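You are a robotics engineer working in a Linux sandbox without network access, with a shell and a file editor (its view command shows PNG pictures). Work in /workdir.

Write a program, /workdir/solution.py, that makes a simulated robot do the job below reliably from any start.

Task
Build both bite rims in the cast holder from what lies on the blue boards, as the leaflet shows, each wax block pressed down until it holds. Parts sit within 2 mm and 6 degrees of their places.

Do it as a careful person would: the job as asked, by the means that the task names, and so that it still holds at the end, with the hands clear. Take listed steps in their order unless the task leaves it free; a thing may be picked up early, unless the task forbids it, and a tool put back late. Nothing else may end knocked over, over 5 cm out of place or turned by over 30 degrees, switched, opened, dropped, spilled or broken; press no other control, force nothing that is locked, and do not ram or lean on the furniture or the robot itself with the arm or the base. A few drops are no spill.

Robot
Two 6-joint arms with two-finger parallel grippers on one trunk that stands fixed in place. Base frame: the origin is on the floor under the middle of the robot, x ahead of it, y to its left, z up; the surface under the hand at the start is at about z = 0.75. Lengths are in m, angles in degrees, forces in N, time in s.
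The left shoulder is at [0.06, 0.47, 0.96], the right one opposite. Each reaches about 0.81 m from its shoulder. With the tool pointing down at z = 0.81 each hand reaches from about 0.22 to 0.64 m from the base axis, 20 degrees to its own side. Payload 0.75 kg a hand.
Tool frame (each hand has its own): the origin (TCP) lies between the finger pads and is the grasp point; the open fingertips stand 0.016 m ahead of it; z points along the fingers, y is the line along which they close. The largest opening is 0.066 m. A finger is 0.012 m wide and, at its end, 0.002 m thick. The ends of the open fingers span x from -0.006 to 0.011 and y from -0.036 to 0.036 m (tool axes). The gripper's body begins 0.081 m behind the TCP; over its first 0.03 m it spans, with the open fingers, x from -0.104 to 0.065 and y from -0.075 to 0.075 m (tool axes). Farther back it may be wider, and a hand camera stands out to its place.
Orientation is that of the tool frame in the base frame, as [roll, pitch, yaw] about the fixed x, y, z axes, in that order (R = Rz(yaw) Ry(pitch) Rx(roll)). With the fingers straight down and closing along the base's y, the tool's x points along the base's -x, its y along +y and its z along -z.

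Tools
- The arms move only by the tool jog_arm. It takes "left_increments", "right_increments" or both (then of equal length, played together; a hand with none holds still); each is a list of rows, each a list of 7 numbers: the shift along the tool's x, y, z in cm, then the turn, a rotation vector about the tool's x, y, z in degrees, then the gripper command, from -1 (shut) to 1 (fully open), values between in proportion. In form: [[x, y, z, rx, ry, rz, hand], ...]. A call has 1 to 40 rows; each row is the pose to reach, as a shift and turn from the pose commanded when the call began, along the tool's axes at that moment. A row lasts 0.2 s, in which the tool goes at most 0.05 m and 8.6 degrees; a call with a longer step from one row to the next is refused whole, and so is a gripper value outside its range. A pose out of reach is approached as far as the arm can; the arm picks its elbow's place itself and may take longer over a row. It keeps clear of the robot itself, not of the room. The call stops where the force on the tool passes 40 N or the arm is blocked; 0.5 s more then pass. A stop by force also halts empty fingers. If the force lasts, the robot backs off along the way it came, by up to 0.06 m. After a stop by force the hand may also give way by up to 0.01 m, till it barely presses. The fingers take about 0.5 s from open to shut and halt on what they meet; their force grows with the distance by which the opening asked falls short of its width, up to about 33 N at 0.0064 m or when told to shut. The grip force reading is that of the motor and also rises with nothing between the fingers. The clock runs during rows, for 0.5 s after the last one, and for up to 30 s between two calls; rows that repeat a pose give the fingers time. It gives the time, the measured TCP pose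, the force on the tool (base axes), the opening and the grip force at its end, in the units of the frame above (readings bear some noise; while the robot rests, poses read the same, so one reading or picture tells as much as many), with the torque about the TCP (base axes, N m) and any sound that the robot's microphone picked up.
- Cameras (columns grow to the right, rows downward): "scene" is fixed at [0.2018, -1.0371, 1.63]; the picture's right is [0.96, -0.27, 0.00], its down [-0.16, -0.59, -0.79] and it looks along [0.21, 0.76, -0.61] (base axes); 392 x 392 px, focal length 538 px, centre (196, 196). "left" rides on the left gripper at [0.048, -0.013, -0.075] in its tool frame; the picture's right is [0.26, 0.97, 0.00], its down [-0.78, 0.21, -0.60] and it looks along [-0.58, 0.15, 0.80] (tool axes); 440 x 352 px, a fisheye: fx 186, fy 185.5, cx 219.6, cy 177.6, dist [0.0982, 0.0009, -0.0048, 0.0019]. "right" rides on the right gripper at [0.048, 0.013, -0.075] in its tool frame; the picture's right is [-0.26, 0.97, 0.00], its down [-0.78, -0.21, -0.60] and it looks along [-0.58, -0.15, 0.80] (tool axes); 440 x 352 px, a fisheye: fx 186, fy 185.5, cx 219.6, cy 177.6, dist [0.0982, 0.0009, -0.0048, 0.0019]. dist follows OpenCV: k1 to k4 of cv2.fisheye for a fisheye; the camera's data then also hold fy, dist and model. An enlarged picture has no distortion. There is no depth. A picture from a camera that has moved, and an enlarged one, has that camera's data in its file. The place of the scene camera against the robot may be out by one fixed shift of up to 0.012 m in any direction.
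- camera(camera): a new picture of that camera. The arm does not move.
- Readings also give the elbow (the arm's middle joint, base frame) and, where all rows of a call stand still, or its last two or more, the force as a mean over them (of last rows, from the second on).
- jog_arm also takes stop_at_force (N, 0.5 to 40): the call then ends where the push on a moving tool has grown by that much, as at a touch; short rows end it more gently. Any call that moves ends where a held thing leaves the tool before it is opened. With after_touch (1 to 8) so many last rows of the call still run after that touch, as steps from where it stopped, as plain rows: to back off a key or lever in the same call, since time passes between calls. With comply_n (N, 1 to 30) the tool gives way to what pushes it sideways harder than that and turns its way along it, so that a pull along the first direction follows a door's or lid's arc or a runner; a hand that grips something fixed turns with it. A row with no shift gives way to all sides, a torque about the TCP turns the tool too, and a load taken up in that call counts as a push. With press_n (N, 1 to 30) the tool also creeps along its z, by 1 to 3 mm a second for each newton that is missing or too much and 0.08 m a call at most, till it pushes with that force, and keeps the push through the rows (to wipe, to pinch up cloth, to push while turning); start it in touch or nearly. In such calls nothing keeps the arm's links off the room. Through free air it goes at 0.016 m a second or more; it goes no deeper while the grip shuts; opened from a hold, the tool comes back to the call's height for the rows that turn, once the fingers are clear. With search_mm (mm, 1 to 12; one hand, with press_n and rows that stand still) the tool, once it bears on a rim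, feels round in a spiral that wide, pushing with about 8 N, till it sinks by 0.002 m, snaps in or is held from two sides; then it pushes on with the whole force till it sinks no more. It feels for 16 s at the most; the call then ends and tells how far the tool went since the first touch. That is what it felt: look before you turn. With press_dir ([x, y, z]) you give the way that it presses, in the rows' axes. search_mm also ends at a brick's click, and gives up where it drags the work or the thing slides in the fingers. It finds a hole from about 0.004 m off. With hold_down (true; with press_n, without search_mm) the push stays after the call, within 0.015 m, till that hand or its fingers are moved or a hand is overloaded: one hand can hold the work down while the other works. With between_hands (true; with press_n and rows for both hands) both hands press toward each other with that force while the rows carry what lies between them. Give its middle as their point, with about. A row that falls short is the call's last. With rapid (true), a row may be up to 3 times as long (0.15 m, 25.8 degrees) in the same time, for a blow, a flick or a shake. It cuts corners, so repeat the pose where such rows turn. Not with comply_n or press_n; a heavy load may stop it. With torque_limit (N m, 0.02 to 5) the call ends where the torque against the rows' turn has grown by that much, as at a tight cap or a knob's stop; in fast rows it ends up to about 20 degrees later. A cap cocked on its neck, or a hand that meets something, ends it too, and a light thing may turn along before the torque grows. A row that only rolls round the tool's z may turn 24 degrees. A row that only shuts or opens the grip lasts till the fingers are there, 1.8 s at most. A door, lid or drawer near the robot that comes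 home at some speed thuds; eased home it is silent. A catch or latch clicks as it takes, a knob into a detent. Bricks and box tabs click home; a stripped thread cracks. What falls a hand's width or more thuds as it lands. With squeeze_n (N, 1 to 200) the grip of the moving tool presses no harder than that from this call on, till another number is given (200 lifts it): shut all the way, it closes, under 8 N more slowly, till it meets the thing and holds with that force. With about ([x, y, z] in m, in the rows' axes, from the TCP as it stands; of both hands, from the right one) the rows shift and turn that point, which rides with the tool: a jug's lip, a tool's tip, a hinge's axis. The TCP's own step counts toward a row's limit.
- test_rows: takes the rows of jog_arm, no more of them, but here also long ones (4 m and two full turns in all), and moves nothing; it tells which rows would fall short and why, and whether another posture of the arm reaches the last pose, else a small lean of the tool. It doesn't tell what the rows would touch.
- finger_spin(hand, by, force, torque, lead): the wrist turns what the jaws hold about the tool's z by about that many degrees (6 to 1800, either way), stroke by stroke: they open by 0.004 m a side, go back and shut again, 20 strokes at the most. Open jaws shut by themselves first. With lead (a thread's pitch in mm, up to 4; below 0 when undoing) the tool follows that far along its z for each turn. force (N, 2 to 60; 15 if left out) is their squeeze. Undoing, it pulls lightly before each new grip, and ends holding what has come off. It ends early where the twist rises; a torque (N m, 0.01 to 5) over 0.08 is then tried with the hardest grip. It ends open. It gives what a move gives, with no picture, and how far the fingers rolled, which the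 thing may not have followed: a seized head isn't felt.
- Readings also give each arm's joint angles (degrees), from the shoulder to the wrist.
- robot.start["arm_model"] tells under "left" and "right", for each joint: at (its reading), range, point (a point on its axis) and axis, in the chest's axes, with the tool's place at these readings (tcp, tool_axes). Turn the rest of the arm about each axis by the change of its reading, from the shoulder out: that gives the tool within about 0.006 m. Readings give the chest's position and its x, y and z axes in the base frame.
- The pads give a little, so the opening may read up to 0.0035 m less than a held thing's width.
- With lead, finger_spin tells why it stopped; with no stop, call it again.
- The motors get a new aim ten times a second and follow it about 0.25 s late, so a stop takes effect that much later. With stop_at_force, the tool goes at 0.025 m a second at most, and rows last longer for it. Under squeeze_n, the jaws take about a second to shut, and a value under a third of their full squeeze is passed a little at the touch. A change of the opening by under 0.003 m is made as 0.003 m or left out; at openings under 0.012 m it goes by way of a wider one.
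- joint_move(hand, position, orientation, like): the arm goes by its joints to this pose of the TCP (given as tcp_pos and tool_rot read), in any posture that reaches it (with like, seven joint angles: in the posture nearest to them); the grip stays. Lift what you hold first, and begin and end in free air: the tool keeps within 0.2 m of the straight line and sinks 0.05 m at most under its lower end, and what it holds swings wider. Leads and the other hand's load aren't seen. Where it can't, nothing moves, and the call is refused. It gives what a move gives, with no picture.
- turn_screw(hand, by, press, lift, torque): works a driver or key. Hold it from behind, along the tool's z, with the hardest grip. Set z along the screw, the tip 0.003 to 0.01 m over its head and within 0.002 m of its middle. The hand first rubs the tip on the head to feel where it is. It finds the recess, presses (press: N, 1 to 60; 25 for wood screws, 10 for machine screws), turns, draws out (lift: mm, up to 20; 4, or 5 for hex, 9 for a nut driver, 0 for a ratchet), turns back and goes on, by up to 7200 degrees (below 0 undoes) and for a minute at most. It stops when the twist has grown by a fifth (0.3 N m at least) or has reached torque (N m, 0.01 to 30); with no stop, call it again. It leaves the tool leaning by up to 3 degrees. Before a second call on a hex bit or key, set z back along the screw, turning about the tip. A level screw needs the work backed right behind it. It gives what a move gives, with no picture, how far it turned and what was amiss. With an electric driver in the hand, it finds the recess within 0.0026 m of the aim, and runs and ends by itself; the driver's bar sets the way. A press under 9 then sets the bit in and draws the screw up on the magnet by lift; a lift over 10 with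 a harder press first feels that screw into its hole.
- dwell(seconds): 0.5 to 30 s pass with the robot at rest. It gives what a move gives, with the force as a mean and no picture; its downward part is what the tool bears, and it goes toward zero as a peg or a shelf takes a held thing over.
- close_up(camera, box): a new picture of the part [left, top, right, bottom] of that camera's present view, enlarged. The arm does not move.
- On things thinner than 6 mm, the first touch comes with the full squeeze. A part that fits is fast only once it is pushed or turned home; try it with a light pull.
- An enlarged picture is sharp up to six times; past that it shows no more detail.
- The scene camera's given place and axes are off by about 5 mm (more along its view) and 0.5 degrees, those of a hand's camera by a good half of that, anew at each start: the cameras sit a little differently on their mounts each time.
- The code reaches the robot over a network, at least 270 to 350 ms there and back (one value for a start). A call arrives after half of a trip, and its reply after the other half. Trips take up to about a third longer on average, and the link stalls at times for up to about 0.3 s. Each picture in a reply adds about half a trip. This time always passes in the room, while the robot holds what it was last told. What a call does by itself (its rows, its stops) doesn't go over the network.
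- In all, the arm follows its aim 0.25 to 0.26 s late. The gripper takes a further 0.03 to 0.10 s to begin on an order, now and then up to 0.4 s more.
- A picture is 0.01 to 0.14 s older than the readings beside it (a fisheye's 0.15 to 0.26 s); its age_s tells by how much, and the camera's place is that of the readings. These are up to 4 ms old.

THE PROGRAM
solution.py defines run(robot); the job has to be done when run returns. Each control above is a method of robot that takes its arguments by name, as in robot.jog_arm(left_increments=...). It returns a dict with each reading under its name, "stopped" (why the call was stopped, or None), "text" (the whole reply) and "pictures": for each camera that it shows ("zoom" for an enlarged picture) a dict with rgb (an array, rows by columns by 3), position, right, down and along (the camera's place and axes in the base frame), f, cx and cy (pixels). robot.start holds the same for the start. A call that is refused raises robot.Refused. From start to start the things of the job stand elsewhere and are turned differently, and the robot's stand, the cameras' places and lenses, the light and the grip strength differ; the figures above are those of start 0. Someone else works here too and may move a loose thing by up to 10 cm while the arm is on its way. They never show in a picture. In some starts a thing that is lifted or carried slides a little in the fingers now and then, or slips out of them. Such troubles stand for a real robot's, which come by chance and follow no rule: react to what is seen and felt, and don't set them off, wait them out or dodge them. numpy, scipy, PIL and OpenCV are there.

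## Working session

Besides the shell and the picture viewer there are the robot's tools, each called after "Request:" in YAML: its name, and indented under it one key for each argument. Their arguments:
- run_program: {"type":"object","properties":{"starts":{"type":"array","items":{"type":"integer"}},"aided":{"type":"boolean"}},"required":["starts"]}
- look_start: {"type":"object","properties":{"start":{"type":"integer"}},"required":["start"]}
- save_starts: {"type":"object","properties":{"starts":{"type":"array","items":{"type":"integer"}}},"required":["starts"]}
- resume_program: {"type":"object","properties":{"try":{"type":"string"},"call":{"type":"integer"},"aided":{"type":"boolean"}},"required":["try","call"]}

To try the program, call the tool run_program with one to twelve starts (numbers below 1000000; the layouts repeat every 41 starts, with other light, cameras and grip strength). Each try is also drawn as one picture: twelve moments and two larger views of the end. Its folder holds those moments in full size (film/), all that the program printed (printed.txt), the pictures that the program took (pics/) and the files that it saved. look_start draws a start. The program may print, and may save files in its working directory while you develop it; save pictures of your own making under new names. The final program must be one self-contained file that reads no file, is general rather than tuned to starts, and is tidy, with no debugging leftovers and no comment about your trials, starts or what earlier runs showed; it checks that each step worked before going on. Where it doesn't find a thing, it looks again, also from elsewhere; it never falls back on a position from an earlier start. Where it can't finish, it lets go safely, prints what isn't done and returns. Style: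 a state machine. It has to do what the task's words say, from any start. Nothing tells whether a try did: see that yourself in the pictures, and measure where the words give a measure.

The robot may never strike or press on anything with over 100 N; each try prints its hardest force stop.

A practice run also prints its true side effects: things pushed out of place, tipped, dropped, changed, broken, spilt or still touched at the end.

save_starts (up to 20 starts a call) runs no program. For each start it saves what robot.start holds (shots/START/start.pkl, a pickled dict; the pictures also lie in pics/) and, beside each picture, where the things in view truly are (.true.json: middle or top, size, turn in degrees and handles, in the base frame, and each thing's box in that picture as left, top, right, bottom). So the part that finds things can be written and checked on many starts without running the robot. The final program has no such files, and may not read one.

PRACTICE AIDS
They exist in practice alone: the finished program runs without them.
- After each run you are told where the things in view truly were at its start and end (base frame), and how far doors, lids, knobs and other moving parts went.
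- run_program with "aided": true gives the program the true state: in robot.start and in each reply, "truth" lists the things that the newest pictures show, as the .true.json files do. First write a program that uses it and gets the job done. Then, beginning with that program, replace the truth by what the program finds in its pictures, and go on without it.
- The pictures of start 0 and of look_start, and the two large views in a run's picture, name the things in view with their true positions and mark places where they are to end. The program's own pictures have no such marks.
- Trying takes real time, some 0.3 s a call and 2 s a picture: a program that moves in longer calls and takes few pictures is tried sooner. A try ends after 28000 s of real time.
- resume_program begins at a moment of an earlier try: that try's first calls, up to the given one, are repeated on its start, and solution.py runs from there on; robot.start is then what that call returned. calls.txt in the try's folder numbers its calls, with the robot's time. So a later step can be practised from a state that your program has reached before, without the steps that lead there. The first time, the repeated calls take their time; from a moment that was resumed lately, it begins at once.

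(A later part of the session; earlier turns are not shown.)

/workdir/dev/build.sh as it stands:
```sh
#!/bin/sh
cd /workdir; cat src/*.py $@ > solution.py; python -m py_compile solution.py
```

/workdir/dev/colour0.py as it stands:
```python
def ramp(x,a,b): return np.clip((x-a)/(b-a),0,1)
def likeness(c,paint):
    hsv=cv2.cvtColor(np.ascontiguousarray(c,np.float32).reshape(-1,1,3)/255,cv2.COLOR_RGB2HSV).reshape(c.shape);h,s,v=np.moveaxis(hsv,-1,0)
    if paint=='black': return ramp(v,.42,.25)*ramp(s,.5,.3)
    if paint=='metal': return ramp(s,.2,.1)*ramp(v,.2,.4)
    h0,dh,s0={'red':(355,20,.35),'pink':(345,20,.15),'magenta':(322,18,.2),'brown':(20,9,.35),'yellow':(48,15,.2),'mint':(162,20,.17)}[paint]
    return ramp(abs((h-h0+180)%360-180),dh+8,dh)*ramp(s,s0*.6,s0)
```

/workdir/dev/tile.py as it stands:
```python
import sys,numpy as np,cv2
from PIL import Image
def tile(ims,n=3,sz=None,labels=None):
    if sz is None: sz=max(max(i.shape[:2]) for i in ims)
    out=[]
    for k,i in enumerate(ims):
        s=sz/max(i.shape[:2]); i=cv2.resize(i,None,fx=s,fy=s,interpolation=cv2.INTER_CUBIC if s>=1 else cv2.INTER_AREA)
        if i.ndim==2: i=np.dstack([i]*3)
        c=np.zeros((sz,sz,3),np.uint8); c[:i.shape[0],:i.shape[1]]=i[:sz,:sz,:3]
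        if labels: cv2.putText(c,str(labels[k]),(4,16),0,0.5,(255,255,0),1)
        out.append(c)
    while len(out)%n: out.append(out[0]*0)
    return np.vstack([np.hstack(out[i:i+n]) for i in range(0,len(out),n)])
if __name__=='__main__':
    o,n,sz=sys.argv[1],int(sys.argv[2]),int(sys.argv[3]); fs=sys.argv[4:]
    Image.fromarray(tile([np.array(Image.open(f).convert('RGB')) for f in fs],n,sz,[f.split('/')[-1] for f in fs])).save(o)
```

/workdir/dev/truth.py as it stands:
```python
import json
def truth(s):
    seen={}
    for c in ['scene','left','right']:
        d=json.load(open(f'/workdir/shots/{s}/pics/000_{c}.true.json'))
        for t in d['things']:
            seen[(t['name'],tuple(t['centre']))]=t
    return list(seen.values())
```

```bash
cd /workdir; cat src/i_parts*
```

```text
# ------------------------------------------------------------------ the parts and how to hold them

SLIGHT_LEANS, UPRIGHT_LEANS, ALL_LEANS = range(-24, 25, 12), range(-56, 57, 8), range(-176, 180, 8)
ROLLED, OVERTURNED = [rot(1, 90), rot(1, -90), rot(1, 180)], [rot(0, -75), rot(0, 180)]


@dataclass(eq=False)
class Grip:
    """The tool's pose in a part's frame, and the part's width between the fingers."""
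    T: np.ndarray
    width: float
    cost: float


def grips_at(x, y, z, direction, width, cost=0.0, leans=UPRIGHT_LEANS):
    """Grips that close along a direction (degrees from x) at many leans, reaching down to z at x, y (mm)."""
    grips = []
    for turn, lean in itertools.product((90, 270), leans):
        R = rot(2, direction + turn) @ rot(1, lean) @ DOWN
        tip = np.array([x, y, z], float)
        if leans is not ALL_LEANS:
            corner = 4.85 * abs(R[2, 0])
            tip += corner * UP + (4.5 - corner) * R[:, 2] / -R[2, 2] * [1, 1, 0]
        grips.append(Grip(pose(tip * MM - R @ TIP, R), width * MM, cost))
    return grips


def arch_grips(angles, z, width, cost):
    """Grips that pinch the arch at these angles along it."""
    stations = [(*on_arch(angle), cost + ((angle - 90) / 38) ** 2) for angle in angles]
    return [grip for point, out, extra in stations
            for grip in grips_at(*point, z, math.degrees(math.atan2(out[1], out[0])), width, extra)]


@dataclass(eq=False)
class Part:
    """A thing of the job. It belongs at `seat` on its base, and is lowered there by way of the heights `hovers`.

    `T` is its pose in the room, and `offset` that on its base once it is in place. Wax that is `askew` may be tilted
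    by an unknown angle, and is laid flat before it is put on. A toppled part is righted with the `rolling_grips`."""
    name: str
    shape: Shape
    base: "Part" = None
    seat: np.ndarray = None
    grips: list = ()
    hovers: tuple = ()
    wax: bool = False
    rolling_grips: list = ()
    squeeze: float = FULL_SQUEEZE
    T: np.ndarray = None
    offset: np.ndarray = None
    askew: bool = False
    fell: bool = False
    stagings: int = 0
    suspicion: int = 0
    mishaps: collections.Counter = field(default_factory=collections.Counter)

    def nominal(self):
        """Its place in the holder's frame."""
        return np.eye(4) if self.base is None else self.base.nominal() @ self.seat

    def corners(self):
        return apply(self.T, self.shape.corners)

    def middle(self):
        return apply(self.T, self.shape.middle)

    def twins(self, T):
        """The poses that look the same as this one."""
        return [T @ pose(rotation=rot(2, turn)) for turn in ((0, 180) if self.shape.straight else (0,))]


def leaflet(holder):
    """The parts in the order in which they are put on."""
    def at(x, y, z):
        return pose(np.array([x, y, z]) * MM)

    def cast(name, shape, x):
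        grips = grips_at(0, 8, 6.5, 0, 58) + grips_at(0, 0.5, 6.5, 90, 57, 1.5)
        return Part(name, shape, holder, at(x, 0, POCKET_FLOOR), grips, (7,),
                    rolling_grips=grips_at(0, 8, 6.5, 0, 58, 1, ALL_LEANS))

    def baseplate(name, shape, base, pinches, hovers):
        grips = grips_at(0, 8, 3, 0, 55) + arch_grips(pinches, 3.3, 15.5, 3)
        return Part(name, shape, base, at(0, 0, PLATE_LIFT), grips, hovers,
                    rolling_grips=grips_at(0, 6, 3.5, 0, 55.5, 1, ALL_LEANS), squeeze=12)

    def bars(paint, length, base, hovers):
        shape, grips = bar_shape(paint, length), grips_at(0, 0, 3.5, 0, 10) + grips_at(0, 0, 3.5, 90, length, 1.5)
        for y, z, cost in ((-7, 3.5, 3), (7, 3.5, 3), (0, 8.8, 7)):
            grips += grips_at(0, y, z, 0, 10, cost, SLIGHT_LEANS)
        grips += grips_at(0, 0, 8.8, 90, length, 8, SLIGHT_LEANS)
        return [Part(f"{which} {paint} block", shape, base, at(x, LEG_END - length / 2, PLATE_HEIGHT), grips, hovers,
                     wax=True, rolling_grips=grips_at(0, 0, 6, 90, length, 1.5, ALL_LEANS))
                for which, x in (("first", -LEG), ("second", LEG))]

    mint = cast("mint cast", cast_shape("mint", False), -POCKET)
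    yellow = cast("yellow cast", cast_shape("yellow", True), POCKET)
    upper = baseplate("upper baseplate", baseplate_shape("magenta", True), mint, (30, 60, 90, 120, 150), (9,))
    lower = baseplate("lower baseplate", baseplate_shape("brown", False), yellow, (22, 158), (19, 8))
    curved = Part("curved block", curved_shape(), upper, at(0, 0, PLATE_HEIGHT),
                  arch_grips((30, 50, 70, 90, 110, 130, 150), 3.5, 10.5, 0), (3,),
                  wax=True, rolling_grips=grips_at(0, -6, 6, 0, 48.3, 3, ALL_LEANS))
    return [mint, upper, curved, *bars("red", 24, upper, (15, 3)), yellow, lower, *bars("pink", 29.2, lower, (3,))]


# ------------------------------------------------------------------ what is where

CONVINCING = {"mint": 0.3, "yellow": 0.3, "magenta": 0.3, "brown": 0.3, "red": 0.4, "pink": 0.28}


def around(point, half):
    return point + half * np.array([(1, 1, 0), (1, -1, 0), (-1, 1, 0), (-1, -1, 0)])


def levelled(T, height):
    return pose([T[0, 3], T[1, 3], height], rot(2, yaw_of(T)))


def widened(image, cells):
    return cv2.dilate(image, np.ones((2 * cells + 1,) * 2))


class Prior:
    """A pose that a part may have, within so many mm and degrees about a pivot (room axes).

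    It has to fit better than others by its handicap."""

    def __init__(self, T, pivot, shift, turn, handicap=0.0, askew=False):
        A = adjoint(inv(T) @ pose(pivot))
        self.T, self.doubt, self.handicap, self.askew = T, A @ within(shift, turn) @ A.T, handicap, askew


class Floor:
    """A map of where the pictures showed bare bench or bare board."""

    ORIGIN, CELL, SIZE = np.array([0.14, -0.7]), 2 * MM, (350, 700)

    def __init__(self):
        self.cells = self.ORIGIN + np.moveaxis(np.indices(self.SIZE), 0, -1) * self.CELL
        self.votes, self.weight = np.zeros((2, *self.SIZE)), np.full((2, *self.SIZE), 1e-9)
        self.accounted = np.zeros(self.SIZE, np.uint8)
        self.update()

    def add(self, picture, blinds):
        covered = widened(silhouette(picture, blinds), 4)
        for n, (height, paint) in enumerate(((0, "bench"), (BOARD, "blue"))):
            points = apply(inv(picture.T), np.dstack([self.cells, np.full(self.SIZE, TABLE + height)]))
            free = cv2.remap(covered, picture.project(points).astype(np.float32), None, cv2.INTER_NEAREST) == 0
            weight = picture.shows(points) * free * np.linalg.norm(points, axis=2) ** -6
            self.votes[n] += weight * likeness(picture.sample(points), paint)
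            self.weight[n] += weight
        self.update()

    def account_for(self, thing):
        """Counts the ground that a known thing hides as bare."""
        self.accounted |= widened(self.footprints([thing]), 7)
        self.update()

    def update(self):
        bench, blue = (self.votes / self.weight > 0.4).astype(np.uint8)
        blue, boards = cv2.morphologyEx(blue, cv2.MORPH_OPEN, np.ones((9, 9))), np.zeros_like(blue)
        for patch in cv2.findContours(blue, cv2.RETR_EXTERNAL, cv2.CHAIN_APPROX_SIMPLE)[0]:
            if cv2.contourArea(patch) * self.CELL ** 2 > 0.008:
                cv2.fillConvexPoly(boards, cv2.boxPoints(cv2.minAreaRect(patch)).round().astype(np.int32), 1)
        front = boards.any(1).argmax()
        bench, blue = (bench | self.accounted) & ~boards, (blue | self.accounted) & boards
        bulky = 1 - cv2.morphologyEx(bench | boards, cv2.MORPH_CLOSE, np.ones((33, 33)))
        bulky[:front + 60], bench[:front] = 0, 0
        self.heights = TABLE + BOARD * boards
        self.room, self.from_boards = self.depth(bench) + self.depth(blue), self.depth(1 - boards)
        self.from_clutter = self.depth(1 - bulky)

    def depth(self, mask):
        """How far each cell lies inside a mask."""
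        return self.CELL * cv2.distanceTransform(mask, cv2.DIST_L2, 5)

    def at(self, points):
        cell = np.clip(np.round((points[..., :2] - self.ORIGIN) / self.CELL).astype(int), 0, np.array(self.SIZE) - 1)
        return cell[..., 0], cell[..., 1]

    def under(self, point):
        """The height at which a thing rests that has its weight over this point."""
        return self.heights[self.at(around(point, 2 * MM))].max()

    def headroom(self, points):
        """How low a loaded hand may pass over these points."""
        return np.interp(self.from_clutter[self.at(points)], [0.07, 0.12], [CRUISE, CARRY])

    def footprints(self, things):
        mask = np.zeros(self.SIZE, np.uint8)
        for thing in things:
            cv2.fillConvexPoly(mask, cv2.convexHull(np.c_[self.at(thing.corners())[::-1]].astype(np.int32)), 1)
        return mask

    def skyline(self, things):
        """The heights of the bench with these things on it, and a margin around each."""
        tops = [self.footprints([thing]) * thing.corners()[:, 2].max() for thing in things]
        return widened(np.max([self.heights, *tops], axis=0), 6)

    def spots(self):
        """Bare places on and near the boards."""
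        chosen = np.zeros(self.SIZE, bool)
        chosen[::5, ::5] = True
        chosen &= (self.room > 8 * MM) & (self.from_boards < 0.14) & (self.from_clutter > 0.04)
        return np.c_[self.cells[chosen], self.heights[chosen]]


class Bench:
    """All that is known of where things are."""

    def __init__(self):
        self.holder = Part("cast holder", HOLDER)
        self.parts = leaflet(self.holder)
        self.floor = Floor()
        self.letdowns = []

    def known(self):
        return [thing for thing in (self.holder, *self.parts) if thing.T is not None]

    def built(self):
        return [part for part in self.parts if part.offset is not None]

    def riders(self, thing):
        return [part for part in self.built() if part.base is thing]

    def assembly(self):
        """The holder and all that is built on it, as one shape."""
        shape = Shape()
        for thing in (self.holder, *self.built()):
            shape.include(thing.shape, inv(self.holder.T) @ thing.T)
        return shape.done()

    def outmost(self, point):
        """How far out the hand may go at a point without meeting what stands at the back of the bench."""
        return max(SURELY_FREE, point[0] + 0.06, 0 if self.holder.T is None else self.holder.T[0, 3] + 0.12)

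    def move(self, thing, T):
        thing.T = T
        for part in self.riders(thing):
            self.move(part, T @ part.offset)

    def fix(self, part):
        """Records a part as sitting on its base."""
        part.offset = levelled(inv(part.base.T) @ part.T, part.seat[2, 3])
        self.move(part, part.base.T @ part.offset)

    def unfix(self, part):
        """Records a part as loose again. Wax that holds stays on it."""
        part.offset = None
        for rider in self.riders(part):
            if not rider.wax:
                self.unfix(rider)

    def place_of(self, part):
        """Where a part belongs: midway between its place on its base and its place on the holder."""
        on_base = part.base.T @ part.seat
        half = twist(inv(on_base) @ self.holder.T @ part.nominal()) * [0.5, 0.5, 0, 0, 0, 0.5]
        return on_base @ untwist(half)

    def miss(self, part):
        """How far a part is from its place: across and up (mm), and turned (degrees)."""
        gap = min((gap_between(np.eye(4), inv(self.place_of(part)) @ T, part.shape.middle) for T in part.twins(part.T)),
                  key=lambda gap: abs(gap[3:]).sum())
        return np.linalg.norm(gap[:2]), gap[2], np.linalg.norm(gap[3:])

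    def in_place(self, part):
        across, up, turned = self.miss(part)
        return across < 1.7 and up < 2.2 and turned < 4.5

    def other_stances(self, part):
        """How else a part may lie: one stood on end may have fallen flat, and one that was dropped may be upside down.

        A straight block may be on its side instead of upright, or the reverse. Its top and bottom look alike;
        on its side it is taken to have rolled off a board."""
        def likelihood(T):
            return round(T[2, 2]) + self.floor.from_boards[self.floor.at(part.middle() + 0.015 * T[:3, 2])]

        shape, heel = part.shape, pose([0, part.shape.high[1], 0])
        if shape.straight:
            return [max((shape.rolled(part.T, roll) for roll in (90, -90)), key=likelihood)]
        if abs(part.T[2, 2]) < 0.5:
            return [levelled(part.T @ heel, self.floor.under(part.middle())) @ inv(heel)]
        return [shape.rolled(part.T, 180)] if part.fell and not part.wax else []

    def lying(self, part, any_stance=True):
        """Priors for a loose part about where it was: flat on the bench or board, or else tilted."""
        on_edge, priors = np.ptp(self.floor.heights[self.floor.at(part.corners())]) > 0, []
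        for n, T in enumerate([part.T] + (self.other_stances(part) if any_stance else [])):
            middle = apply(T, part.shape.middle)
            flat = part.shape.laid(T, self.floor.under(middle))
            priors += [Prior(flat, middle, [4, 4, 1.3], [0.4, 0.4, 6], 0.02 * n, on_edge),
                       Prior(T, middle, 4, [12, 12, 6], 0.02 * n + (0.06 if on_edge else 0.14), True)]
        return priors

    def seated(self, part):
        """Priors for a part that was let go on its base: down in its place, or else caught on something."""
        flat = part.base.T @ levelled(inv(part.base.T) @ part.T, part.seat[2, 3])
        return [Prior(flat, part.middle(), [1.5, 1.5, 1], [0.4, 0.4, 3]), Prior(part.T, part.middle(), 3, 6, 0.07)]

    def track(self, arm, picture, part, prior, widths, at_holder):
        """Fits a part from a prior, and if asked what it is to sit on. Returns the fitted bodies."""
        eye, holder, base = inv(picture.T), self.holder, part.base
        bodies = {thing: Body(thing.shape, eye @ thing.T, fixed=True) for thing in self.known()
                  if np.linalg.norm(thing.middle() - part.middle()) < 0.15 or thing is holder or thing is base}
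        bodies[part].T = eye @ prior.T
        links, carriers = [Link(None, bodies[part], bodies[part].T, prior.doubt)], [part]
        if at_holder:
            links.append(Link(None, bodies[holder], bodies[holder].T, within([3, 3, 0.7], [0.2, 0.2, 2])))
            if base is not holder:
                carriers.append(base)
                links.append(Link(bodies[holder], bodies[base], inv(holder.T) @ base.T,
                                  within([0.7, 0.7, 0.15], [0.2, 0.2, 1.2])))
        links += [Link(bodies[carrier], bodies[block], block.offset, within([0.3, 0.3, 0.15], 0.4))
                  for carrier in carriers for block in self.riders(carrier) if block.wax and block in bodies]
        for link in links:
            link.body.fixed = False
        fit([picture], [arm.fingers(), *bodies.values()], links, widths)
        return {thing: body for thing, body in bodies.items() if not body.fixed}

    def observe(self, arm, part, priors, widths, at_holder):
        """Takes a picture of a part and corrects its pose, and those of its base and the holder if asked."""
        holder, base, focus = self.holder, part.base, part.corners()
        self.move(holder, levelled(holder.T, TABLE))
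        if at_holder:
            focus = np.r_[focus, around(apply(holder.T, [np.sign(part.nominal()[0, 3]) * POCKET * MM, 0, 0.015]), 0.03)]
        picture = arm.close_up(focus)
        fits = {prior: self.track(arm, picture, part, prior, widths, at_holder) for prior in priors}
        most = max(bodies[part].seen for bodies in fits.values()) + MM
        prior = max(fits, key=lambda p: fits[p][part].merit - p.handicap - ramp(fits[p][part].seen / most, 0.5, 0))
        bodies = fits[prior]
        for thing, least in ((holder, 0.35), (base, 0.22)):
            if thing in bodies and bodies[thing].seen > 0.025 and bodies[thing].score < least:
                raise Upset(f"the {thing.name} is not where it was expected")
        if bodies[part].score < 0.38:
            raise Lost(f"the {part.name} is not where it was expected")
        if at_holder:
            self.move(holder, picture.T @ bodies[holder].T)
            if base is not holder:
                base.T = picture.T @ bodies[base].T
                self.fix(base)
        self.move(part, picture.T @ bodies[part].T)
        part.askew = part.wax and prior.askew

    def scan(self, arm, centre, shapes, heights=(TABLE,)):
        """Searches the bench about a point for loose parts of these shapes. Returns (rating, shape, pose) of each."""
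        overview, finds = arm.close_up(around(centre, 0.12)), []
        self.floor.add(overview, arm.fingers())
        for shape, height in itertools.product(shapes, heights):
            enough, middle = CONVINCING[shape.paint[0]], np.r_[centre[:2], height + shape.middle[2] + 3 * MM]
            for rating, T in sight_part(shape, arm, overview, middle, 0.13):
                spot = apply(T, shape.middle)
                if rating > 0.6 * enough and not self.taken(spot, shape):
                    finds += [(rating, shape, T) for rating, T in
                              sight_part(shape, arm, arm.close_up(around(spot, 0.035)), spot, 0.03) if rating > enough]
        return finds

    def taken(self, spot, shape):
        """Whether a known part of this paint already lies at a spot."""
        return any(part.shape.paint[0] == shape.paint[0] and
                   part.shape.touches(apply(inv(part.T), [np.r_[spot[:2], part.corners()[:, 2].min()]]))[-1]
                   for part in self.parts if part.T is not None)

    def assign(self, finds, choosy=False):
        """Gives each missing part the best find of its shape.

        Finds count less far from the boards, and where an earlier one has not stood up to a closer look."""
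        def merit(find):
            rating, shape, T = find
            spot = apply(T, shape.middle)
            return (rating - 2 * max(self.floor.from_boards[self.floor.at(spot)] - 0.1, 0)
                    - sum(0.1 for letdown in self.letdowns if np.linalg.norm(letdown - spot) < 0.015))

        for part, find in itertools.product(self.parts, sorted(finds, key=merit, reverse=True)):
            _, shape, T = find
            if part.T is None and shape is part.shape and not self.taken(apply(T, shape.middle), shape):
                if not choosy or merit(find) > CONVINCING[shape.paint[0]]:
                    self.move(part, T)
                    self.floor.account_for(part)
```

```bash
cd /workdir; cat src/k_job*; cat dev/hook.py
```

```text
# ------------------------------------------------------------------ the job

HOLDER_VIEWS = ((0.21, 0, 0), (0.19, -70, 15), (0.21, -140, -12), (0.2, 140, 15), (0.19, 70, -18))
SURVEY = ((0.59, 0.08), (0.43, 0.08), (0.27, 0.08), (0.27, 0.28), (0.43, 0.28), (0.59, 0.28),
          (0.59, 0.48), (0.43, 0.48), (0.27, 0.48))
PATIENCE = 10


class Job:
    """The state machine. Each state is a method that returns the next one, or raises a Setback."""

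    def __init__(self, robot):
        self.robot = robot
        self.arms = [Arm(robot, side) for side in ("left", "right")]
        self.bench = Bench()
        self.arm, self.part, self.grip, self.held = self.arms[0], None, None, None
        self.stage, self.restage = None, False
        self.setbacks, self.trouble, self.upset = collections.Counter(), None, False

    def run(self):
        state = self.prepare
        while state:
            try:
                state = state()
            except (Setback, self.robot.Refused) as trouble:
                print(f"Setback in {state.__name__}: {trouble}")
                self.setbacks[self.part] += 1
                self.trouble = trouble
                state = self.recover if self.setbacks[self.part] <= PATIENCE + 3 else None
        missing = [part.name for part in self.bench.parts if part.offset is None]
        print("Not done: " + ", ".join(missing) if missing else "Both bite rims are built.")

    # -- steps that several states share

    def weary(self):
        return self.setbacks[self.part] > PATIENCE

    def use(self, arm):
        if arm is not self.arm:
            self.arm.park()
        self.arm = arm

    def route(self):
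        return Route(self.arms, self.bench, self.part)

    def hold(self):
        return self.arm, Grip(inv(self.held), self.grip.width, self.grip.cost)

    def carry_over(self, T, height):
        """Carries the held part to a height (mm) above a pose."""
        load = apply(self.held, self.part.shape.corners)
        self.arm.travel(shifted(T @ inv(self.held), height * MM * UP), load, self.bench.floor.headroom)

    def views(self, target, choices, outmost=None):
        """Brings the camera to each of these views of the target that the arm can take."""
        self.arm.opening = WIDEST
        for choice in choices:
            T = self.arm.view(target, outmost or self.bench.outmost(target), *choice)
            if T is not None:
                self.arm.travel(T)
                yield

    def nearest_arm(self, point):
        return min(self.arms, key=lambda arm: np.linalg.norm(arm.shoulder[:3, 3] - point))

    def feel(self):
        """Brings the pose of the held part up to date."""
        if self.held is not None:
            self.bench.move(self.part, self.arm.tool() @ self.held)

    def look_at_lying(self, any_stance=True):
        self.bench.observe(self.arm, self.part, self.bench.lying(self.part, any_stance), ROUGH, False)

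    def look_at_held(self, widths, at_holder=False, turns=(0,)):
        """Finds the part in the fingers, which may have turned or shifted it but seldom tilt it far."""
        self.feel()
        part, pinch = self.part, apply(self.arm.tool(), TIP - 4 * MM * UP)
        tilt = 0.8 if part.shape.straight else 2.5
        priors = [Prior(pose(pinch, rot(2, turn)) @ pose(-pinch) @ part.T, pinch, [1.5, 1.5, 0.9], [tilt, tilt, 4],
                        askew=part.askew) for turn in turns]
        priors.append(Prior(part.T, pinch, 3, 8, 0.12 if part.shape.straight else 0.05, askew=True))
        self.bench.observe(self.arm, part, priors, widths, at_holder)
        self.held = inv(self.arm.tool()) @ part.T

    def bring(self, T, height, tolerance=None):
        """Moves the held part straight to a height (mm) above a pose."""
        goal = shifted(T @ inv(self.held), height * MM * UP)
        self.arm.slide(goal)
        if tolerance:
            self.arm.settle(goal, apply(self.held, self.part.shape.middle), tolerance)
        self.feel()

    def let_go(self):
        self.feel()
        self.held = None
        self.arm.grip(self.grip.width + 9 * MM)
        self.arm.slide(shifted(self.arm.tool(), 0.045 * UP))

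    # -- states: getting to know the bench

    def prepare(self):
        for arm in self.arms:
            arm.sync()
            arm.park()
        return self.calibrate

    def calibrate(self):
        sightings, centre = [], np.array([0.47, 0.03, TABLE])
        for arm in self.arms:
            self.use(arm)
            for view in HOLDER_VIEWS:
                for _ in self.views(centre, [view]):
                    sighting = sight_holder(arm, HOLDER, centre)
                    if sighting:
                        sightings.append(sighting)
                        centre = np.r_[(sighting.picture.T @ sighting.holder)[:2, 3], TABLE]
            if sum(sighting.arm is arm for sighting in sightings) < 2:
                raise Setback(f"the {arm.side} camera has not found the holder")
        calibrate(self.arms, sightings)
        for sighting in sightings:
            sight_fingers(sighting)
        holder, misfits = calibrate(self.arms, sightings)
        if misfits.max() > 12:
            raise Setback("the views of the holder disagree")
        self.bench.move(self.bench.holder, holder)
        return self.survey

    def survey(self):
        """Looks over the whole bench for the parts whose places are not known."""
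        bench, finds = self.bench, []
        shapes = list(dict.fromkeys(part.shape for part in bench.parts if part.T is None))
        spin = (0, 60, -60)[self.setbacks[self.part] % 3]
        for arm in sorted(self.arms, key=lambda arm: arm is not self.arm):
            self.use(arm)
            for x, y in SURVEY:
                centre = np.array([x, arm.sign * y, TABLE])
                for _ in self.views(centre, [(0.26, spin)], bench.outmost(bench.holder.middle())):
                    finds += bench.scan(arm, centre, shapes)
        bench.assign(finds)
        return self.choose

    def search(self):
        """Looks for the present part around the place where it was last."""
        bench, part = self.bench, self.part
        centre = np.r_[part.middle()[:2], TABLE]
        over_holder = np.linalg.norm(centre - bench.holder.T[:3, 3]) < 0.1
        bench.letdowns.append(part.middle())
        part.T = None
        self.use(self.nearest_arm(centre))
        for _ in self.views(centre, ((0.24, 0), (0.26, 90), (0.26, -90))):
            heights = (TABLE, TABLE + 0.027) if over_holder else (TABLE,)
            bench.assign(bench.scan(self.arm, centre, [part.shape], heights), choosy=True)
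            if part.T is not None:
                return self.choose
        return self.survey

    def review(self):
        """Finds the holder anew and sees whether what was built in each pocket is still in its place."""
        bench, centre = self.bench, self.bench.holder.T[:3, 3]
        self.use(self.nearest_arm(centre))
        for _ in self.views(centre, HOLDER_VIEWS):
            sighting = sight_holder(self.arm, bench.assembly(), centre, [bench.holder.T])
            if sighting:
                bench.move(bench.holder, levelled(sighting.picture.T @ sighting.holder, TABLE))
                break
        else:
            raise Setback("the holder cannot be found")
        for part in [part for part in bench.built() if not part.wax and all(top.wax for top in bench.riders(part))]:
            if not any(self.still_seated(part) for _ in self.views(part.middle(), HOLDER_VIEWS)):
                bench.unfix(part)
        self.upset = False
        return self.choose if len(bench.built()) < len(bench.parts) else self.finish

    def still_seated(self, part):
        try:
            self.bench.observe(self.arm, part, self.bench.seated(part), FINE, True)
        except Setback:
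            return False
        return self.bench.in_place(part)

    # -- states: putting one part on

    def choose(self):
        self.arm.snapped, self.grip, self.restage = False, None, False
        if self.weary():
            return self.finish
        self.part = next((part for part in self.bench.parts if part.offset is None), None)
        if self.upset or self.part is None:
            return self.review
        if self.part.T is None:
            raise Setback(f"the {self.part.name} has not been found")
        if self.part.stagings > PATIENCE + self.setbacks[self.part] // 2:
            raise Setback(f"no good hold on the {self.part.name} is found")
        return self.approach

    def approach(self):
        """Brings the open hand over the part, choosing the hold anew until the closer look agrees with it."""
        part = self.part
        for attempt in range(6):
            arm, self.grip = self.route().best_hold((self.arm, self.grip), 2 + attempt)
            above = shifted(part.T @ self.grip.T, 0.05 * UP)
            if attempt and arm is self.arm and steps_between(arm.tool(), above, 0.02, 15) == 1:
                return self.grasp
            self.use(arm)
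            arm.opening = min(self.grip.width + 14 * MM, WIDEST)
            arm.travel(above)
            self.look_at_lying()
        raise Setback(f"the views of the {part.name} disagree")

    def grasp(self):
        arm, part, grip = self.arm, self.part, self.grip
        arm.opening = min(grip.width + 14 * MM, WIDEST)
        arm.slide(shifted(part.T @ grip.T, 0.018 * UP))
        self.look_at_lying(any_stance=False)
        goal = part.T @ grip.T
        arm.settle(shifted(goal, 0.018 * UP), tolerance=2)
        arm.slide(goal)
        if gap_between(goal, arm.tool(), TIP)[2] > 6 or arm.settle(goal, tolerance=1) > 3:
            raise Setback(f"the fingers do not get down around the {part.name}")
        arm.grip(0, part.squeeze)
        if not -4 * MM < arm.width - grip.width < 3.5 * MM:
            raise Lost(f"the fingers have not closed on the {part.name}")
        if part.shape.straight and grip.width < arm.width < 12 * MM:
            part.T, = self.bench.other_stances(part)
        self.held = inv(arm.tool()) @ part.T
        arm.slide(shifted(arm.tool(), 0.03 * UP))
        self.look_at_held(ROUGH, turns=(0, 7, -7))
        return self.carry

    def carry(self):
        part, route = self.part, self.route()
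        self.stage = route.best_stage(self.hold(), self.restage)
        if self.stage is not None:
            return self.set_down
        self.held = part.twins(self.held)[route.seat_costs([self.hold()]).argmin()]
        self.carry_over(self.bench.place_of(part), 40)
        return self.align

    def set_down(self):
        """Sets the part down on a free spot, to take it again from there."""
        part, stage = self.part, self.stage
        part.stagings += 1
        part.suspicion |= toppled(part.T)
        part.mishaps[self.arm, self.grip] += not part.askew
        self.carry_over(stage, 15)
        with contextlib.suppress(Lost):
            self.look_at_held(ROUGH)
        self.bring(stage, 4, 2)
        self.bring(stage, -1)
        self.let_go()
        self.look_at_lying()
        return self.choose

    def align(self):
        """Brings the part over its place, lower and lower, judging it against its base in the same picture."""
        part, bench = self.part, self.bench
        self.look_at_held(ROUGH, at_holder=True)
        for height in part.hovers:
            last = height == part.hovers[-1]
            for attempt in range(5):
                self.bring(bench.place_of(part), height, 0.7 if last else 0.9)
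                if self.arm.snapped:
                    return self.press
                self.look_at_held(FINE, at_holder=True)
                across, _, turned = bench.miss(part)
                if across < (0.6 if last else 1) + 0.15 * attempt and turned < 2 + 0.3 * attempt:
                    break
            else:
                raise Setback(f"the {part.name} cannot be brought over its place")
        return self.press if part.wax else self.lower

    def lower(self):
        arm, part = self.arm, self.part
        self.bring(self.bench.place_of(part), 0)
        arm.press(apply(self.held, part.shape.middle), [4])
        self.feel()
        if self.bench.miss(part)[1] > 2.5:
            raise Setback(f"the {part.name} does not go down")
        return self.release

    def press(self):
        """Presses the block until it snaps on. One that will not may be upside down."""
        arm, part = self.arm, self.part
        arm.press(apply(self.held, part.shape.middle), [6, 10, 14, 19, 24, 29])
        if arm.snapped:
            return self.release
        self.restage, part.suspicion = True, part.suspicion + 1
        if part.suspicion > 1:
            self.held, part.suspicion = part.shape.rolled(self.held, 180), 0
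        raise Setback(f"the {part.name} does not take hold")

    def release(self):
        part, bench = self.part, self.bench
        self.let_go()
        bench.observe(self.arm, part, bench.seated(part), FINE, True)
        if not part.wax and not bench.in_place(part):
            raise Setback(f"the {part.name} is not in its place")
        bench.fix(part)
        return self.choose

    # -- states: setbacks and the end

    def recover(self):
        """Gets the hand clear, and takes the job up again from what there is to see."""
        arm, part = self.arm, self.part
        self.upset |= isinstance(self.trouble, Upset)
        self.feel()
        if arm.snapped:
            self.bench.fix(part)
        elif self.grip:
            part.mishaps[arm, self.grip] += not isinstance(self.trouble, Lost)
        holding = self.held is not None and not arm.snapped and arm.width > self.grip.width - 5 * MM
        lost = isinstance(self.trouble, Lost) or self.held is not None
        if not holding:
            if self.held is not None:
                part.fell, part.suspicion = True, 1
            self.held = None
            if arm.opening == 0:
                arm.grip(self.grip.width + 9 * MM)
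        arm.slide(shifted(arm.tool(), np.clip(CRUISE - apply(arm.tool(), TIP)[2], 0.01, 0.06) * UP))
        arm.sync()
        if holding:
            self.feel()
            self.restage |= self.upset or self.weary() or self.setbacks[part] % 2 == 0
            return self.carry
        if self.weary():
            return self.finish
        if self.bench.holder.T is None:
            return self.calibrate
        if part and part.offset is None and (lost or part.T is None):
            return self.survey if part.T is None else self.search
        return self.choose

    def finish(self):
        self.arm.park()


def run(robot):
    Job(robot).run()

# ---- development only
import pickle as _pk, time as _tm, traceback as _tb
np.set_printoptions(precision=1,suppress=True,linewidth=200,sign=' ',floatmode='fixed')
LOG=[];TRUTH={'clock':0};NOTES=[];_T0=_tm.time();FITS=[];FINDS=[];MIS=[]
TRUENAME={'mint cast':'mint upper jaw cast','yellow cast':'yellow lower jaw cast','curved block':'curved wax block','cast holder':'twin cast holder'}
class Recorder:
    def __init__(s,robot):
        s._r=robot;s.start=robot.start;s.Refused=robot.Refused;LOG.append(dict(call='start',reply=robot.start));TRUTH['last']=robot.start.get('truth')
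    def __getattr__(s,name):
        def f(**kw):
            if _tm.time()-_T0>3600: raise RuntimeError('dev time limit')
            e=dict(call=name,kw=kw,cpu=_tm.process_time(),real=_tm.time());LOG.append(e)
            try: r=getattr(s._r,name)(**kw)
            except s.Refused as x: e['refused']=str(x);raise
            e['reply']=r;TRUTH['last']=r.get('truth') or TRUTH.get('last');TRUTH['clock']=r.get('clock',TRUTH['clock'])
            for l in r.get('text','').splitlines():
                if any(k in l.lower() for k in('sound','click','thud','heard','stopped')): say('   !!',l)
            return r
        return f
_out=open('trace.txt','w')
def say(*a): print('%4d %4d'%(len(LOG)-1,TRUTH['clock']),*a,file=_out,flush=True)
def truth_of(part):
    n=TRUENAME.get(part.name) or ('straight %s wax block'%part.name.split()[1] if part.shape.straight else part.name)
    c=[t for t in TRUTH.get('last') or [] if t['name']==n]
    return min(c,key=lambda t:np.linalg.norm(np.array(t['centre'])-apply(part.T,part.shape.middle))) if c else None
def versus(part):
    if part.T is None: return ''
    t=truth_of(part)
    if not t: return 'at%s yaw%5.1f tilt %.1f'%(part.middle()*1e3,yaw_of(part.T),tilt_of(part.T))
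    m=180 if part.shape.straight else 360
    return 'err%s yaw%5.1f tilt %.1f/%.1f'%((part.middle()-t['centre'])*1e3,(yaw_of(part.T)-t['yaw']+m/2)%m-m/2,tilt_of(part.T),t['tilt'])
def _wrap(cls,name,after,fail=None):
    f=getattr(cls,name)
    def g(s,*a,**k):
        n=len(LOG)
        try: r=f(s,*a,**k)
        except Setback as x:
            if fail: fail(s,None,0,*a,**k)
            if not getattr(x,'said',0): say('  XX',name,x);x.said=1
            raise
        after(s,r,len(LOG)-n,*a,**k);return r
    g.__name__=name;setattr(cls,name,g)
def _miss(b,p): return min((gap_between(np.eye(4),inv(b.place_of(p))@T,p.shape.middle) for T in p.twins(p.T)),key=lambda g:abs(g[3:]).sum())
_wrap(Bench,'track',lambda s,r,n,arm,pic,part,prior,*a:FITS.append((prior,r)))
def _obs(b,r,n,arm,part,priors,widths,at_holder):
    best=max(FITS,key=lambda f:f[1][part].merit-f[0].handicap)
    j=JOB[0]
    say('    obs',' '.join(('*' if f is best else '')+'%d'%(100*f[1][part].merit) for f in FITS),'s',[int(100*best[1][t].score) for t in dict.fromkeys((part,part.base,b.holder)) if t in best[1]],'A' if part.askew else '',versus(part),*(('miss',_miss(b,part),'H',versus(b.holder)[:20]) if at_holder else ()),*(('held',gap_between(np.eye(4),inv(arm.tool())@part.T@j.grip.T,TIP)) if j.held is not None and not at_holder else ()))
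    A=(b.holder,*b.parts);NOTES.append(dict(n=len(LOG)-1,part=b.parts.index(part),T=[None if p.T is None else p.T.copy() for p in A],built=[p.offset is not None or p is b.holder for p in A],offsets=[p.offset for p in A],side=arm.side,errors=arm.errors.copy(),held=j.held,at_holder=at_holder,priors=[vars(p) for p in priors]))
    FITS.clear()
_wrap(Bench,'observe',_obs,_obs)
_wrap(Bench,'scan',lambda s,r,n,*a:FINDS.extend(r))
_wrap(Arm,'settle',lambda s,r,n,T,point=TIP,*a,**k:n and say('    settle',n,'calls',gap_between(T,s.tool(),point)))
_wrap(Arm,'grip',lambda s,r,n,o,*a:say('    grip %.1f -> %.1f'%(o*1e3,s.width*1e3)))
_wrap(Arm,'press',lambda s,r,n,*a,**k:say('    press',n-1,[e['reply'].get(s.side+'_mean force') for e in LOG[-n:]][-2:][0]))
_wrap(Route,'best_hold',lambda s,r,n,present,l:r!=present and say('  hold',s.part.name,r[0].side,'w %.0f'%(r[1].width*1e3),'lean %.0f'%np.degrees(np.arcsin(-(s.part.T@r[1].T)[2,0])),'q',r[0].joints(s.part.T@r[1].T),'cost %.1f+%.1f'%(s.costs([r],s.part.T,12*MM)[0],s.from_hold[s.holds.index(r)])))
_wrap(Route,'best_stage',lambda s,r,n,*a,**k:r is not None and say('  stage',apply(r,s.part.shape.middle)*1e3,'%.0f %.0f'%(yaw_of(r),tilt_of(r))))
_cal=calibrate
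def calibrate(*a):
    r=_cal(*a);MIS[:]=r[1];return r
_wrap(Job,'calibrate',lambda s,r,n:say('calibrated',np.array(MIS),versus(s.bench.holder)))
def _sv(s,r,n):
    for p in s.bench.parts: say('  found',p.name,versus(p),' '.join('%.2f@%d,%d'%(v,*apply(T,p.shape.middle)[:2]*1e3) for v,sh,T in FINDS if sh is p.shape))
    FINDS.clear();_pk.dump((s.bench.floor.votes/s.bench.floor.weight).astype('f2'),open('floor.pkl','wb'))
_wrap(Job,'survey',_sv)
for _n in('choose','approach','grasp','align','lower','press','carry'): _wrap(Job,_n,lambda *a:0)
for _n in('search','recover','set_down','release','review'): _wrap(Job,_n,lambda s,r,n,*a,_n=_n:say('done',_n,s.part and s.part.name,s.part.middle()*1e3 if s.part and s.part.T is not None else None))
JOB=[]
def run(robot):
    try: JOB.append(Job(Recorder(robot)));JOB[0].run()
    except Exception: _tb.print_exc()
    finally:
        for e in LOG:
            for p in e.get('reply',{}).get('pictures',{}).values(): p['rgb']=cv2.imencode('.png',np.asarray(p['rgb']))[1]
        _pk.dump(LOG,open('log.pkl','wb'));_pk.dump(NOTES,open('notes.pkl','wb'));print('calls',len(LOG),'cpu %.0f'%_tm.process_time())
```

```bash
cd /workdir; cat dev/plantest.py; cat dev/vis.py
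```

```text
from vis import *
from truth import truth
TRUENAME={'mint cast':'mint upper jaw cast','yellow cast':'yellow lower jaw cast','curved block':'curved wax block','cast holder':'twin cast holder'}
SIDE=int(os.environ.get('SIDE',90))
class R0:
    def __init__(s,n): s.start=pickle.load(open(f'/workdir/shots/{n}/start.pkl','rb'))
def world(s):
    j=Job(R0(s));tr=truth(s);used=[]
    for p in(j.bench.holder,*j.bench.parts):
        n=TRUENAME.get(p.name) or ('straight %s wax block'%p.name.split()[1] if p.shape.straight else p.name)
        t=[t for t in tr if t['name']==n and t not in used][0];used.append(t);p.T=true_pose(t,p.shape)
        if t['tilt']>60: p.T=p.T@pose(p.shape.middle,rot(1,SIDE))@pose(-p.shape.middle)
    f=j.bench.floor;f.weight[:]=1;f.votes[0]=(f.cells[...,0]<max(t['centre'][0] for t in tr if 'rim board' in t['name'])+.11)
    for t in tr:
        if 'rim board' in t['name']:
            m=(abs((f.cells-t['centre'][:2])@rot(2,t['yaw'])[:2,:2])<[.1,.095]).all(-1);f.votes[1][m]=1;f.votes[0][m]=0
    for p in(j.bench.holder,*j.bench.parts):
        m=p.shape.touches(apply(inv(p.T),np.dstack([f.cells,np.full(f.SIZE,.74)])[...,None,:]))[...,0];f.votes[:,m]=0
    f.update()
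    if os.path.exists(f'/workdir/runs/017_start{s}/floor.pkl'): f.votes=pickle.load(open(f'/workdir/runs/017_start{s}/floor.pkl','rb')).astype(float)
    for p in(j.bench.holder,*j.bench.parts): f.account_for(p)
    return j
if __name__=='__main__':
  for s in map(int,sys.argv[1:]):
    j=world(s);o='';t0=time.time()
    for p in j.bench.parts:
        o+=' |'
        if os.environ.get('FLIP'): p.T=p.shape.rolled(p.T,180)
        try:
            for k in range(6):
                R=Route(j.arms,j.bench,p);a,g=R.best_hold(None,0);pc=R.costs([(a,g)],p.T,12*MM)[0];st=R.best_stage((a,g),False)
                o+=' %s%d:%d'%(a.side[0],g.width*1e3,round(np.degrees(np.arcsin(-(p.T@g.T)[2,0]))))+('(%.0f)'%pc if pc>4 else '')
                if st is None: c=R.seat_costs([(a,g)]);o+=' e%d c%.0f'%(a.joints(p.twins(j.bench.place_of(p))[c.argmin()]@g.T)[2],c.min());break
                p.T=st;p.stagings+=1;o+='>%d'%tilt_of(st) if tilt_of(st)>1 else ''
                if 60<tilt_of(st)<80: p.T=j.bench.other_stances(p)[0] if 'plate' in p.name else p.shape.laid(p.T,j.bench.floor.under(p.middle()))
        except Setback: o+=' X'
        p.offset=p.seat;p.T=p.base.T@p.offset
    print(s,o,'%.0fs'%(time.time()-t0))
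import sys,pickle,time,glob,os; sys.path.insert(0,'/workdir/dev')
from PIL import Image
from tile import tile
for f in sorted(glob.glob('/workdir/src/*.py')): exec(compile(open(f).read(),f,'exec'))
if 'likeness' not in globals(): exec(open('/workdir/dev/colour0.py').read())
np.set_printoptions(precision=2,suppress=True,linewidth=200)
def u8(rgb,g=.8): return np.clip(255*(np.maximum(rgb,0)/255)**g,0,255).astype('u1')
def draw(pic,bodies,S=1,crop=None,text=None):
    im=cv2.resize(u8(pic.rgb),None,fx=S,fy=S,interpolation=cv2.INTER_CUBIC)
    tri=np.concatenate([apply(b.T,b.shape.triangles) for b in bodies]);U=[]
    for b in bodies:
        o=Outline(b,tri,[pic])
        if len(o.index)<4: continue
        o.scan([pic],1*MM);sure=o.misses(.3*MM)[1];uv=(pic.project(o.points)+.5)*S-.5
        if not b.fixed: U.append(uv)
        for p,s in zip(uv,sure): cv2.circle(im,tuple((p*16).astype(int)),int(10*S**.7),(0,255,0) if s>.5 else (255,255,0) if b.fixed else (255,0,255),-1,cv2.LINE_AA,4)
    if crop and U:
        U=np.concatenate(U);c=(U.min(0)+U.max(0))/2;h=max(np.ptp(U,axis=0).max()*.6,30);im=cv2.getRectSubPix(im,(int(2*h),int(2*h)),tuple(map(float,c)))
    return im
def show(ims,n=4,sz=440,labels=None,out='/workdir/view/a.png'): Image.fromarray(tile(ims,n,sz,labels)).save(out)
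def load(run):
    L=pickle.load(open(f'/workdir/runs/{run}/log.pkl','rb'))
    for e in L:
        for p in e.get('reply',{}).get('pictures',{}).values():
            if p['rgb'].ndim<3: p['rgb']=cv2.imdecode(p['rgb'],-1)
    return L
def true_pose(t,shape): 
    T=pose(t['centre'],rot(2,t['yaw']));return T@pose(-shape.middle)
class Rb:
    def __init__(s,L): s.start=L[0]['reply']
def replay(L):
    """yields (entry, arm) with the arm's readings up to date"""
    arms={s:Arm(Rb(L),s) for s in('left','right')}
    for e in L[1:]:
        if 'reply' not in e: continue
        if 'left_tcp_pos' in e['reply']:
            for a in arms.values(): a.read(e['reply'])
        yield e,arms
S11=[0,1,2,3,4,5,7,8,10,12,14,16]
SHAPES={'mint upper jaw cast':cast_shape('mint',False),'yellow lower jaw cast':cast_shape('yellow',True),'upper baseplate':baseplate_shape('magenta',True),'lower baseplate':baseplate_shape('brown',False),'curved wax block':curved_shape(),'straight red wax block':bar_shape('red',24),'straight pink wax block':bar_shape('pink',29.2)}
PAINT={k:v.paint[0] for k,v in SHAPES.items()}
def mask_of(pic,body,erode=0):
    m=np.zeros(pic.rgb.shape[:2],'u1');P=apply(body.T,body.shape.triangles)
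    if (unit(P)[...,2]<.3).any() and pic.dist is None: P=P[(unit(P)[...,2]>.3).all(1)]
    for t in pic.project(P): cv2.fillConvexPoly(m,np.round(np.clip(t,-2000,2000)*16).astype(np.int32),1,8,4)
    if erode>0: m=cv2.erode(m,np.ones((2*erode+1,)*2))
    if erode<0: m=cv2.dilate(m,np.ones((1-2*erode,)*2))
    return m>0
def notes(run): return pickle.load(open(f'/workdir/runs/{run}/notes.pkl','rb'))
def shot(L,n): return list(L[n]['reply']['pictures'].values())[0]
def scene(L,N,n,which=None):
    """pictures and bodies of the observation that ended at call n"""
    note=[x for x in N if x['n']==n][0];a=Arm(Rb(L),note['side']);a.errors=note['errors']
    k=n
    while L[k]['call'] in('camera','close_up'): k-=1
    a.read(L[k]['reply']);pics=[Picture(shot(L,i),a.gain,a.camera()) for i in range(k+1,n+1)]
    h=Part('cast holder',HOLDER);P=[h,*leaflet(h)]
    for p,T in zip(P,note['T']): p.T=T
    return a,pics,P,note
TRUENAME={'mint cast':'mint upper jaw cast','yellow cast':'yellow lower jaw cast','curved block':'curved wax block','cast holder':'twin cast holder'}
def redo(L,note):
    """bench, arm, picture, part and priors as they were at an observation"""
    n=note['n'];a=Arm(Rb(L),note['side']);a.errors=note['errors'];k=n
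    while L[k]['call'] in('camera','close_up'): k-=1
    a.read(L[k]['reply']);pic=Picture(shot(L,n),a.gain,a.camera());b=BENCH
    for p,T,o in zip((b.holder,*b.parts),note['T'],note['offsets']): p.T,p.offset=T,o
    b.move(b.holder,levelled(b.holder.T,TABLE));part=b.parts[note['part']];pr=[]
    for v in note['priors']: q=Prior.__new__(Prior);q.__dict__.update(v);pr.append(q)
    return b,a,pic,part,pr
BENCH=Bench()
def truth_at(L,n,part):
    nm=TRUENAME.get(part.name) or ('straight %s wax block'%part.name.split()[1] if part.shape.straight else part.name)
    for k in range(n,max(n-3,0),-1):
        c=[t for t in L[k].get('reply',{}).get('truth') or [] if t['name']==nm]
        if c: return min(c,key=lambda t:np.linalg.norm(np.array(t['centre'])-part.middle()))
```

```bash
cd /workdir; export OMP_NUM_THREADS=1; sed -i 's/best=max(FITS,key=lambda f:f\[1\]\[part\].merit-f\[0\].handicap)/most=max(f[1][part].seen for f in FITS)+MM;best=max(FITS,key=lambda f:f[1][part].merit-f[0].handicap-ramp(f[1][part].seen\/most,0.5,0))/' dev/hook.py; sh dev/build.sh dev/hook.py; FLIP=1 timeout 280 python dev/plantest.py 0 4 2>&1 | tail -5 & FLIP=1 timeout 280 python dev/plantest.py 7 14 2>&1 | tail -5; wait
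```

```text
0  | l58:-4>180 l58:-44(4)>75 l58:50(7) e54 c4 | l55:-4>180 l55:-44(8)>75 l55:-32 e47 c4 | l48:-36(10)>180 l48:-44(10)>75 l48:50(9) e59 c8 | l24:-36(5)>90 l24:-42(5) r10:-8 e65 c0 | r24:-12>180 r24:52(8)>90 r24:-34 r10:0 e61 c0 | r58:60(18)>75 l58:50(7) e83 c4 | r55:-4>180 r55:-44(8)>75 l55:-16 e64 c0 | r29:52(16)>90 r29:50(8) e86 c10 | r29:-36>90 l29:-42(5) e82 c12 68s
4  | l58:-4>180 l58:60(10)>75 r58:50(6) e76 c4 | l55:-4>180 r55:60(15)>75 r55:-16 e59 c0 | l48:-4>180 r48:60(17)>75 r48:50(11) e79 c8 | l24:-36>90 l24:-42(5) r10:-16 e64 c0 | r24:52(8)>90 r24:50(8) r10:-16 e49 c2 | r58:-44(12)>75 r58:-42 r57:-32 e53 c5 | r55:-4>180 r55:60(15)>75 r15:32(9) e44 c54 | r29:52(8)>90 r29:50(8) e65 c6 | r29:-36(5)>90 r29:-42(5) e58 c18 68s
7  | l58:-4>180 l58:60(10)>75 l58:50(8) e89 c4 | l55:-12(24)>180 l55:60(15)>75 l55:-8 e94 c0 | l48:-20>180 l48:60(17)>75 l10:29(8) e103 c17 | l24:-36>90 r24:-42(5) l10:-8 e99 c0 | l24:-36(48)>90 r24:-42(5) l10:-8 e89 c0 | l58:-44(5)>75 r58:-42 l58:-8 e64 c0 | r55:-4>180 l55:60(15)>75 l55:-8 e64 c0 | r29:52(8)>90 l29:50(8) l10:-8 e72 c0 | l29:-36(6)>90 r29:-42(5) l10:-8 e55 c1 71s
14  | l58:-4>180 l58:60(10)>75 l58:-42 l57:-32 e53 c8 | l55:-4>180 l55:60(15)>75 l15:-40(6) e66 c10 | l48:-4>180 l48:-44(10)>75 l48:2>75 l10:22(12) e66 c15 | l24:-36>90 l24:50(8) e54 c49 | l24:-4>180 r24:52(8)>90 r24:50(8) r10:-40 e44 c8 | r58:-44(8)>75 r58:-34>75 r58:-34>75 r58:-34>75 r58:-34>75 r58:-34>75 | r55:4>180 l55:60(15)>75 l55:-16 e46 c3 | r29:52(9)>90 l29:50(8) e87 c10 | r29:-36(5)>90 l29:42(8) e102 c10 86s
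```

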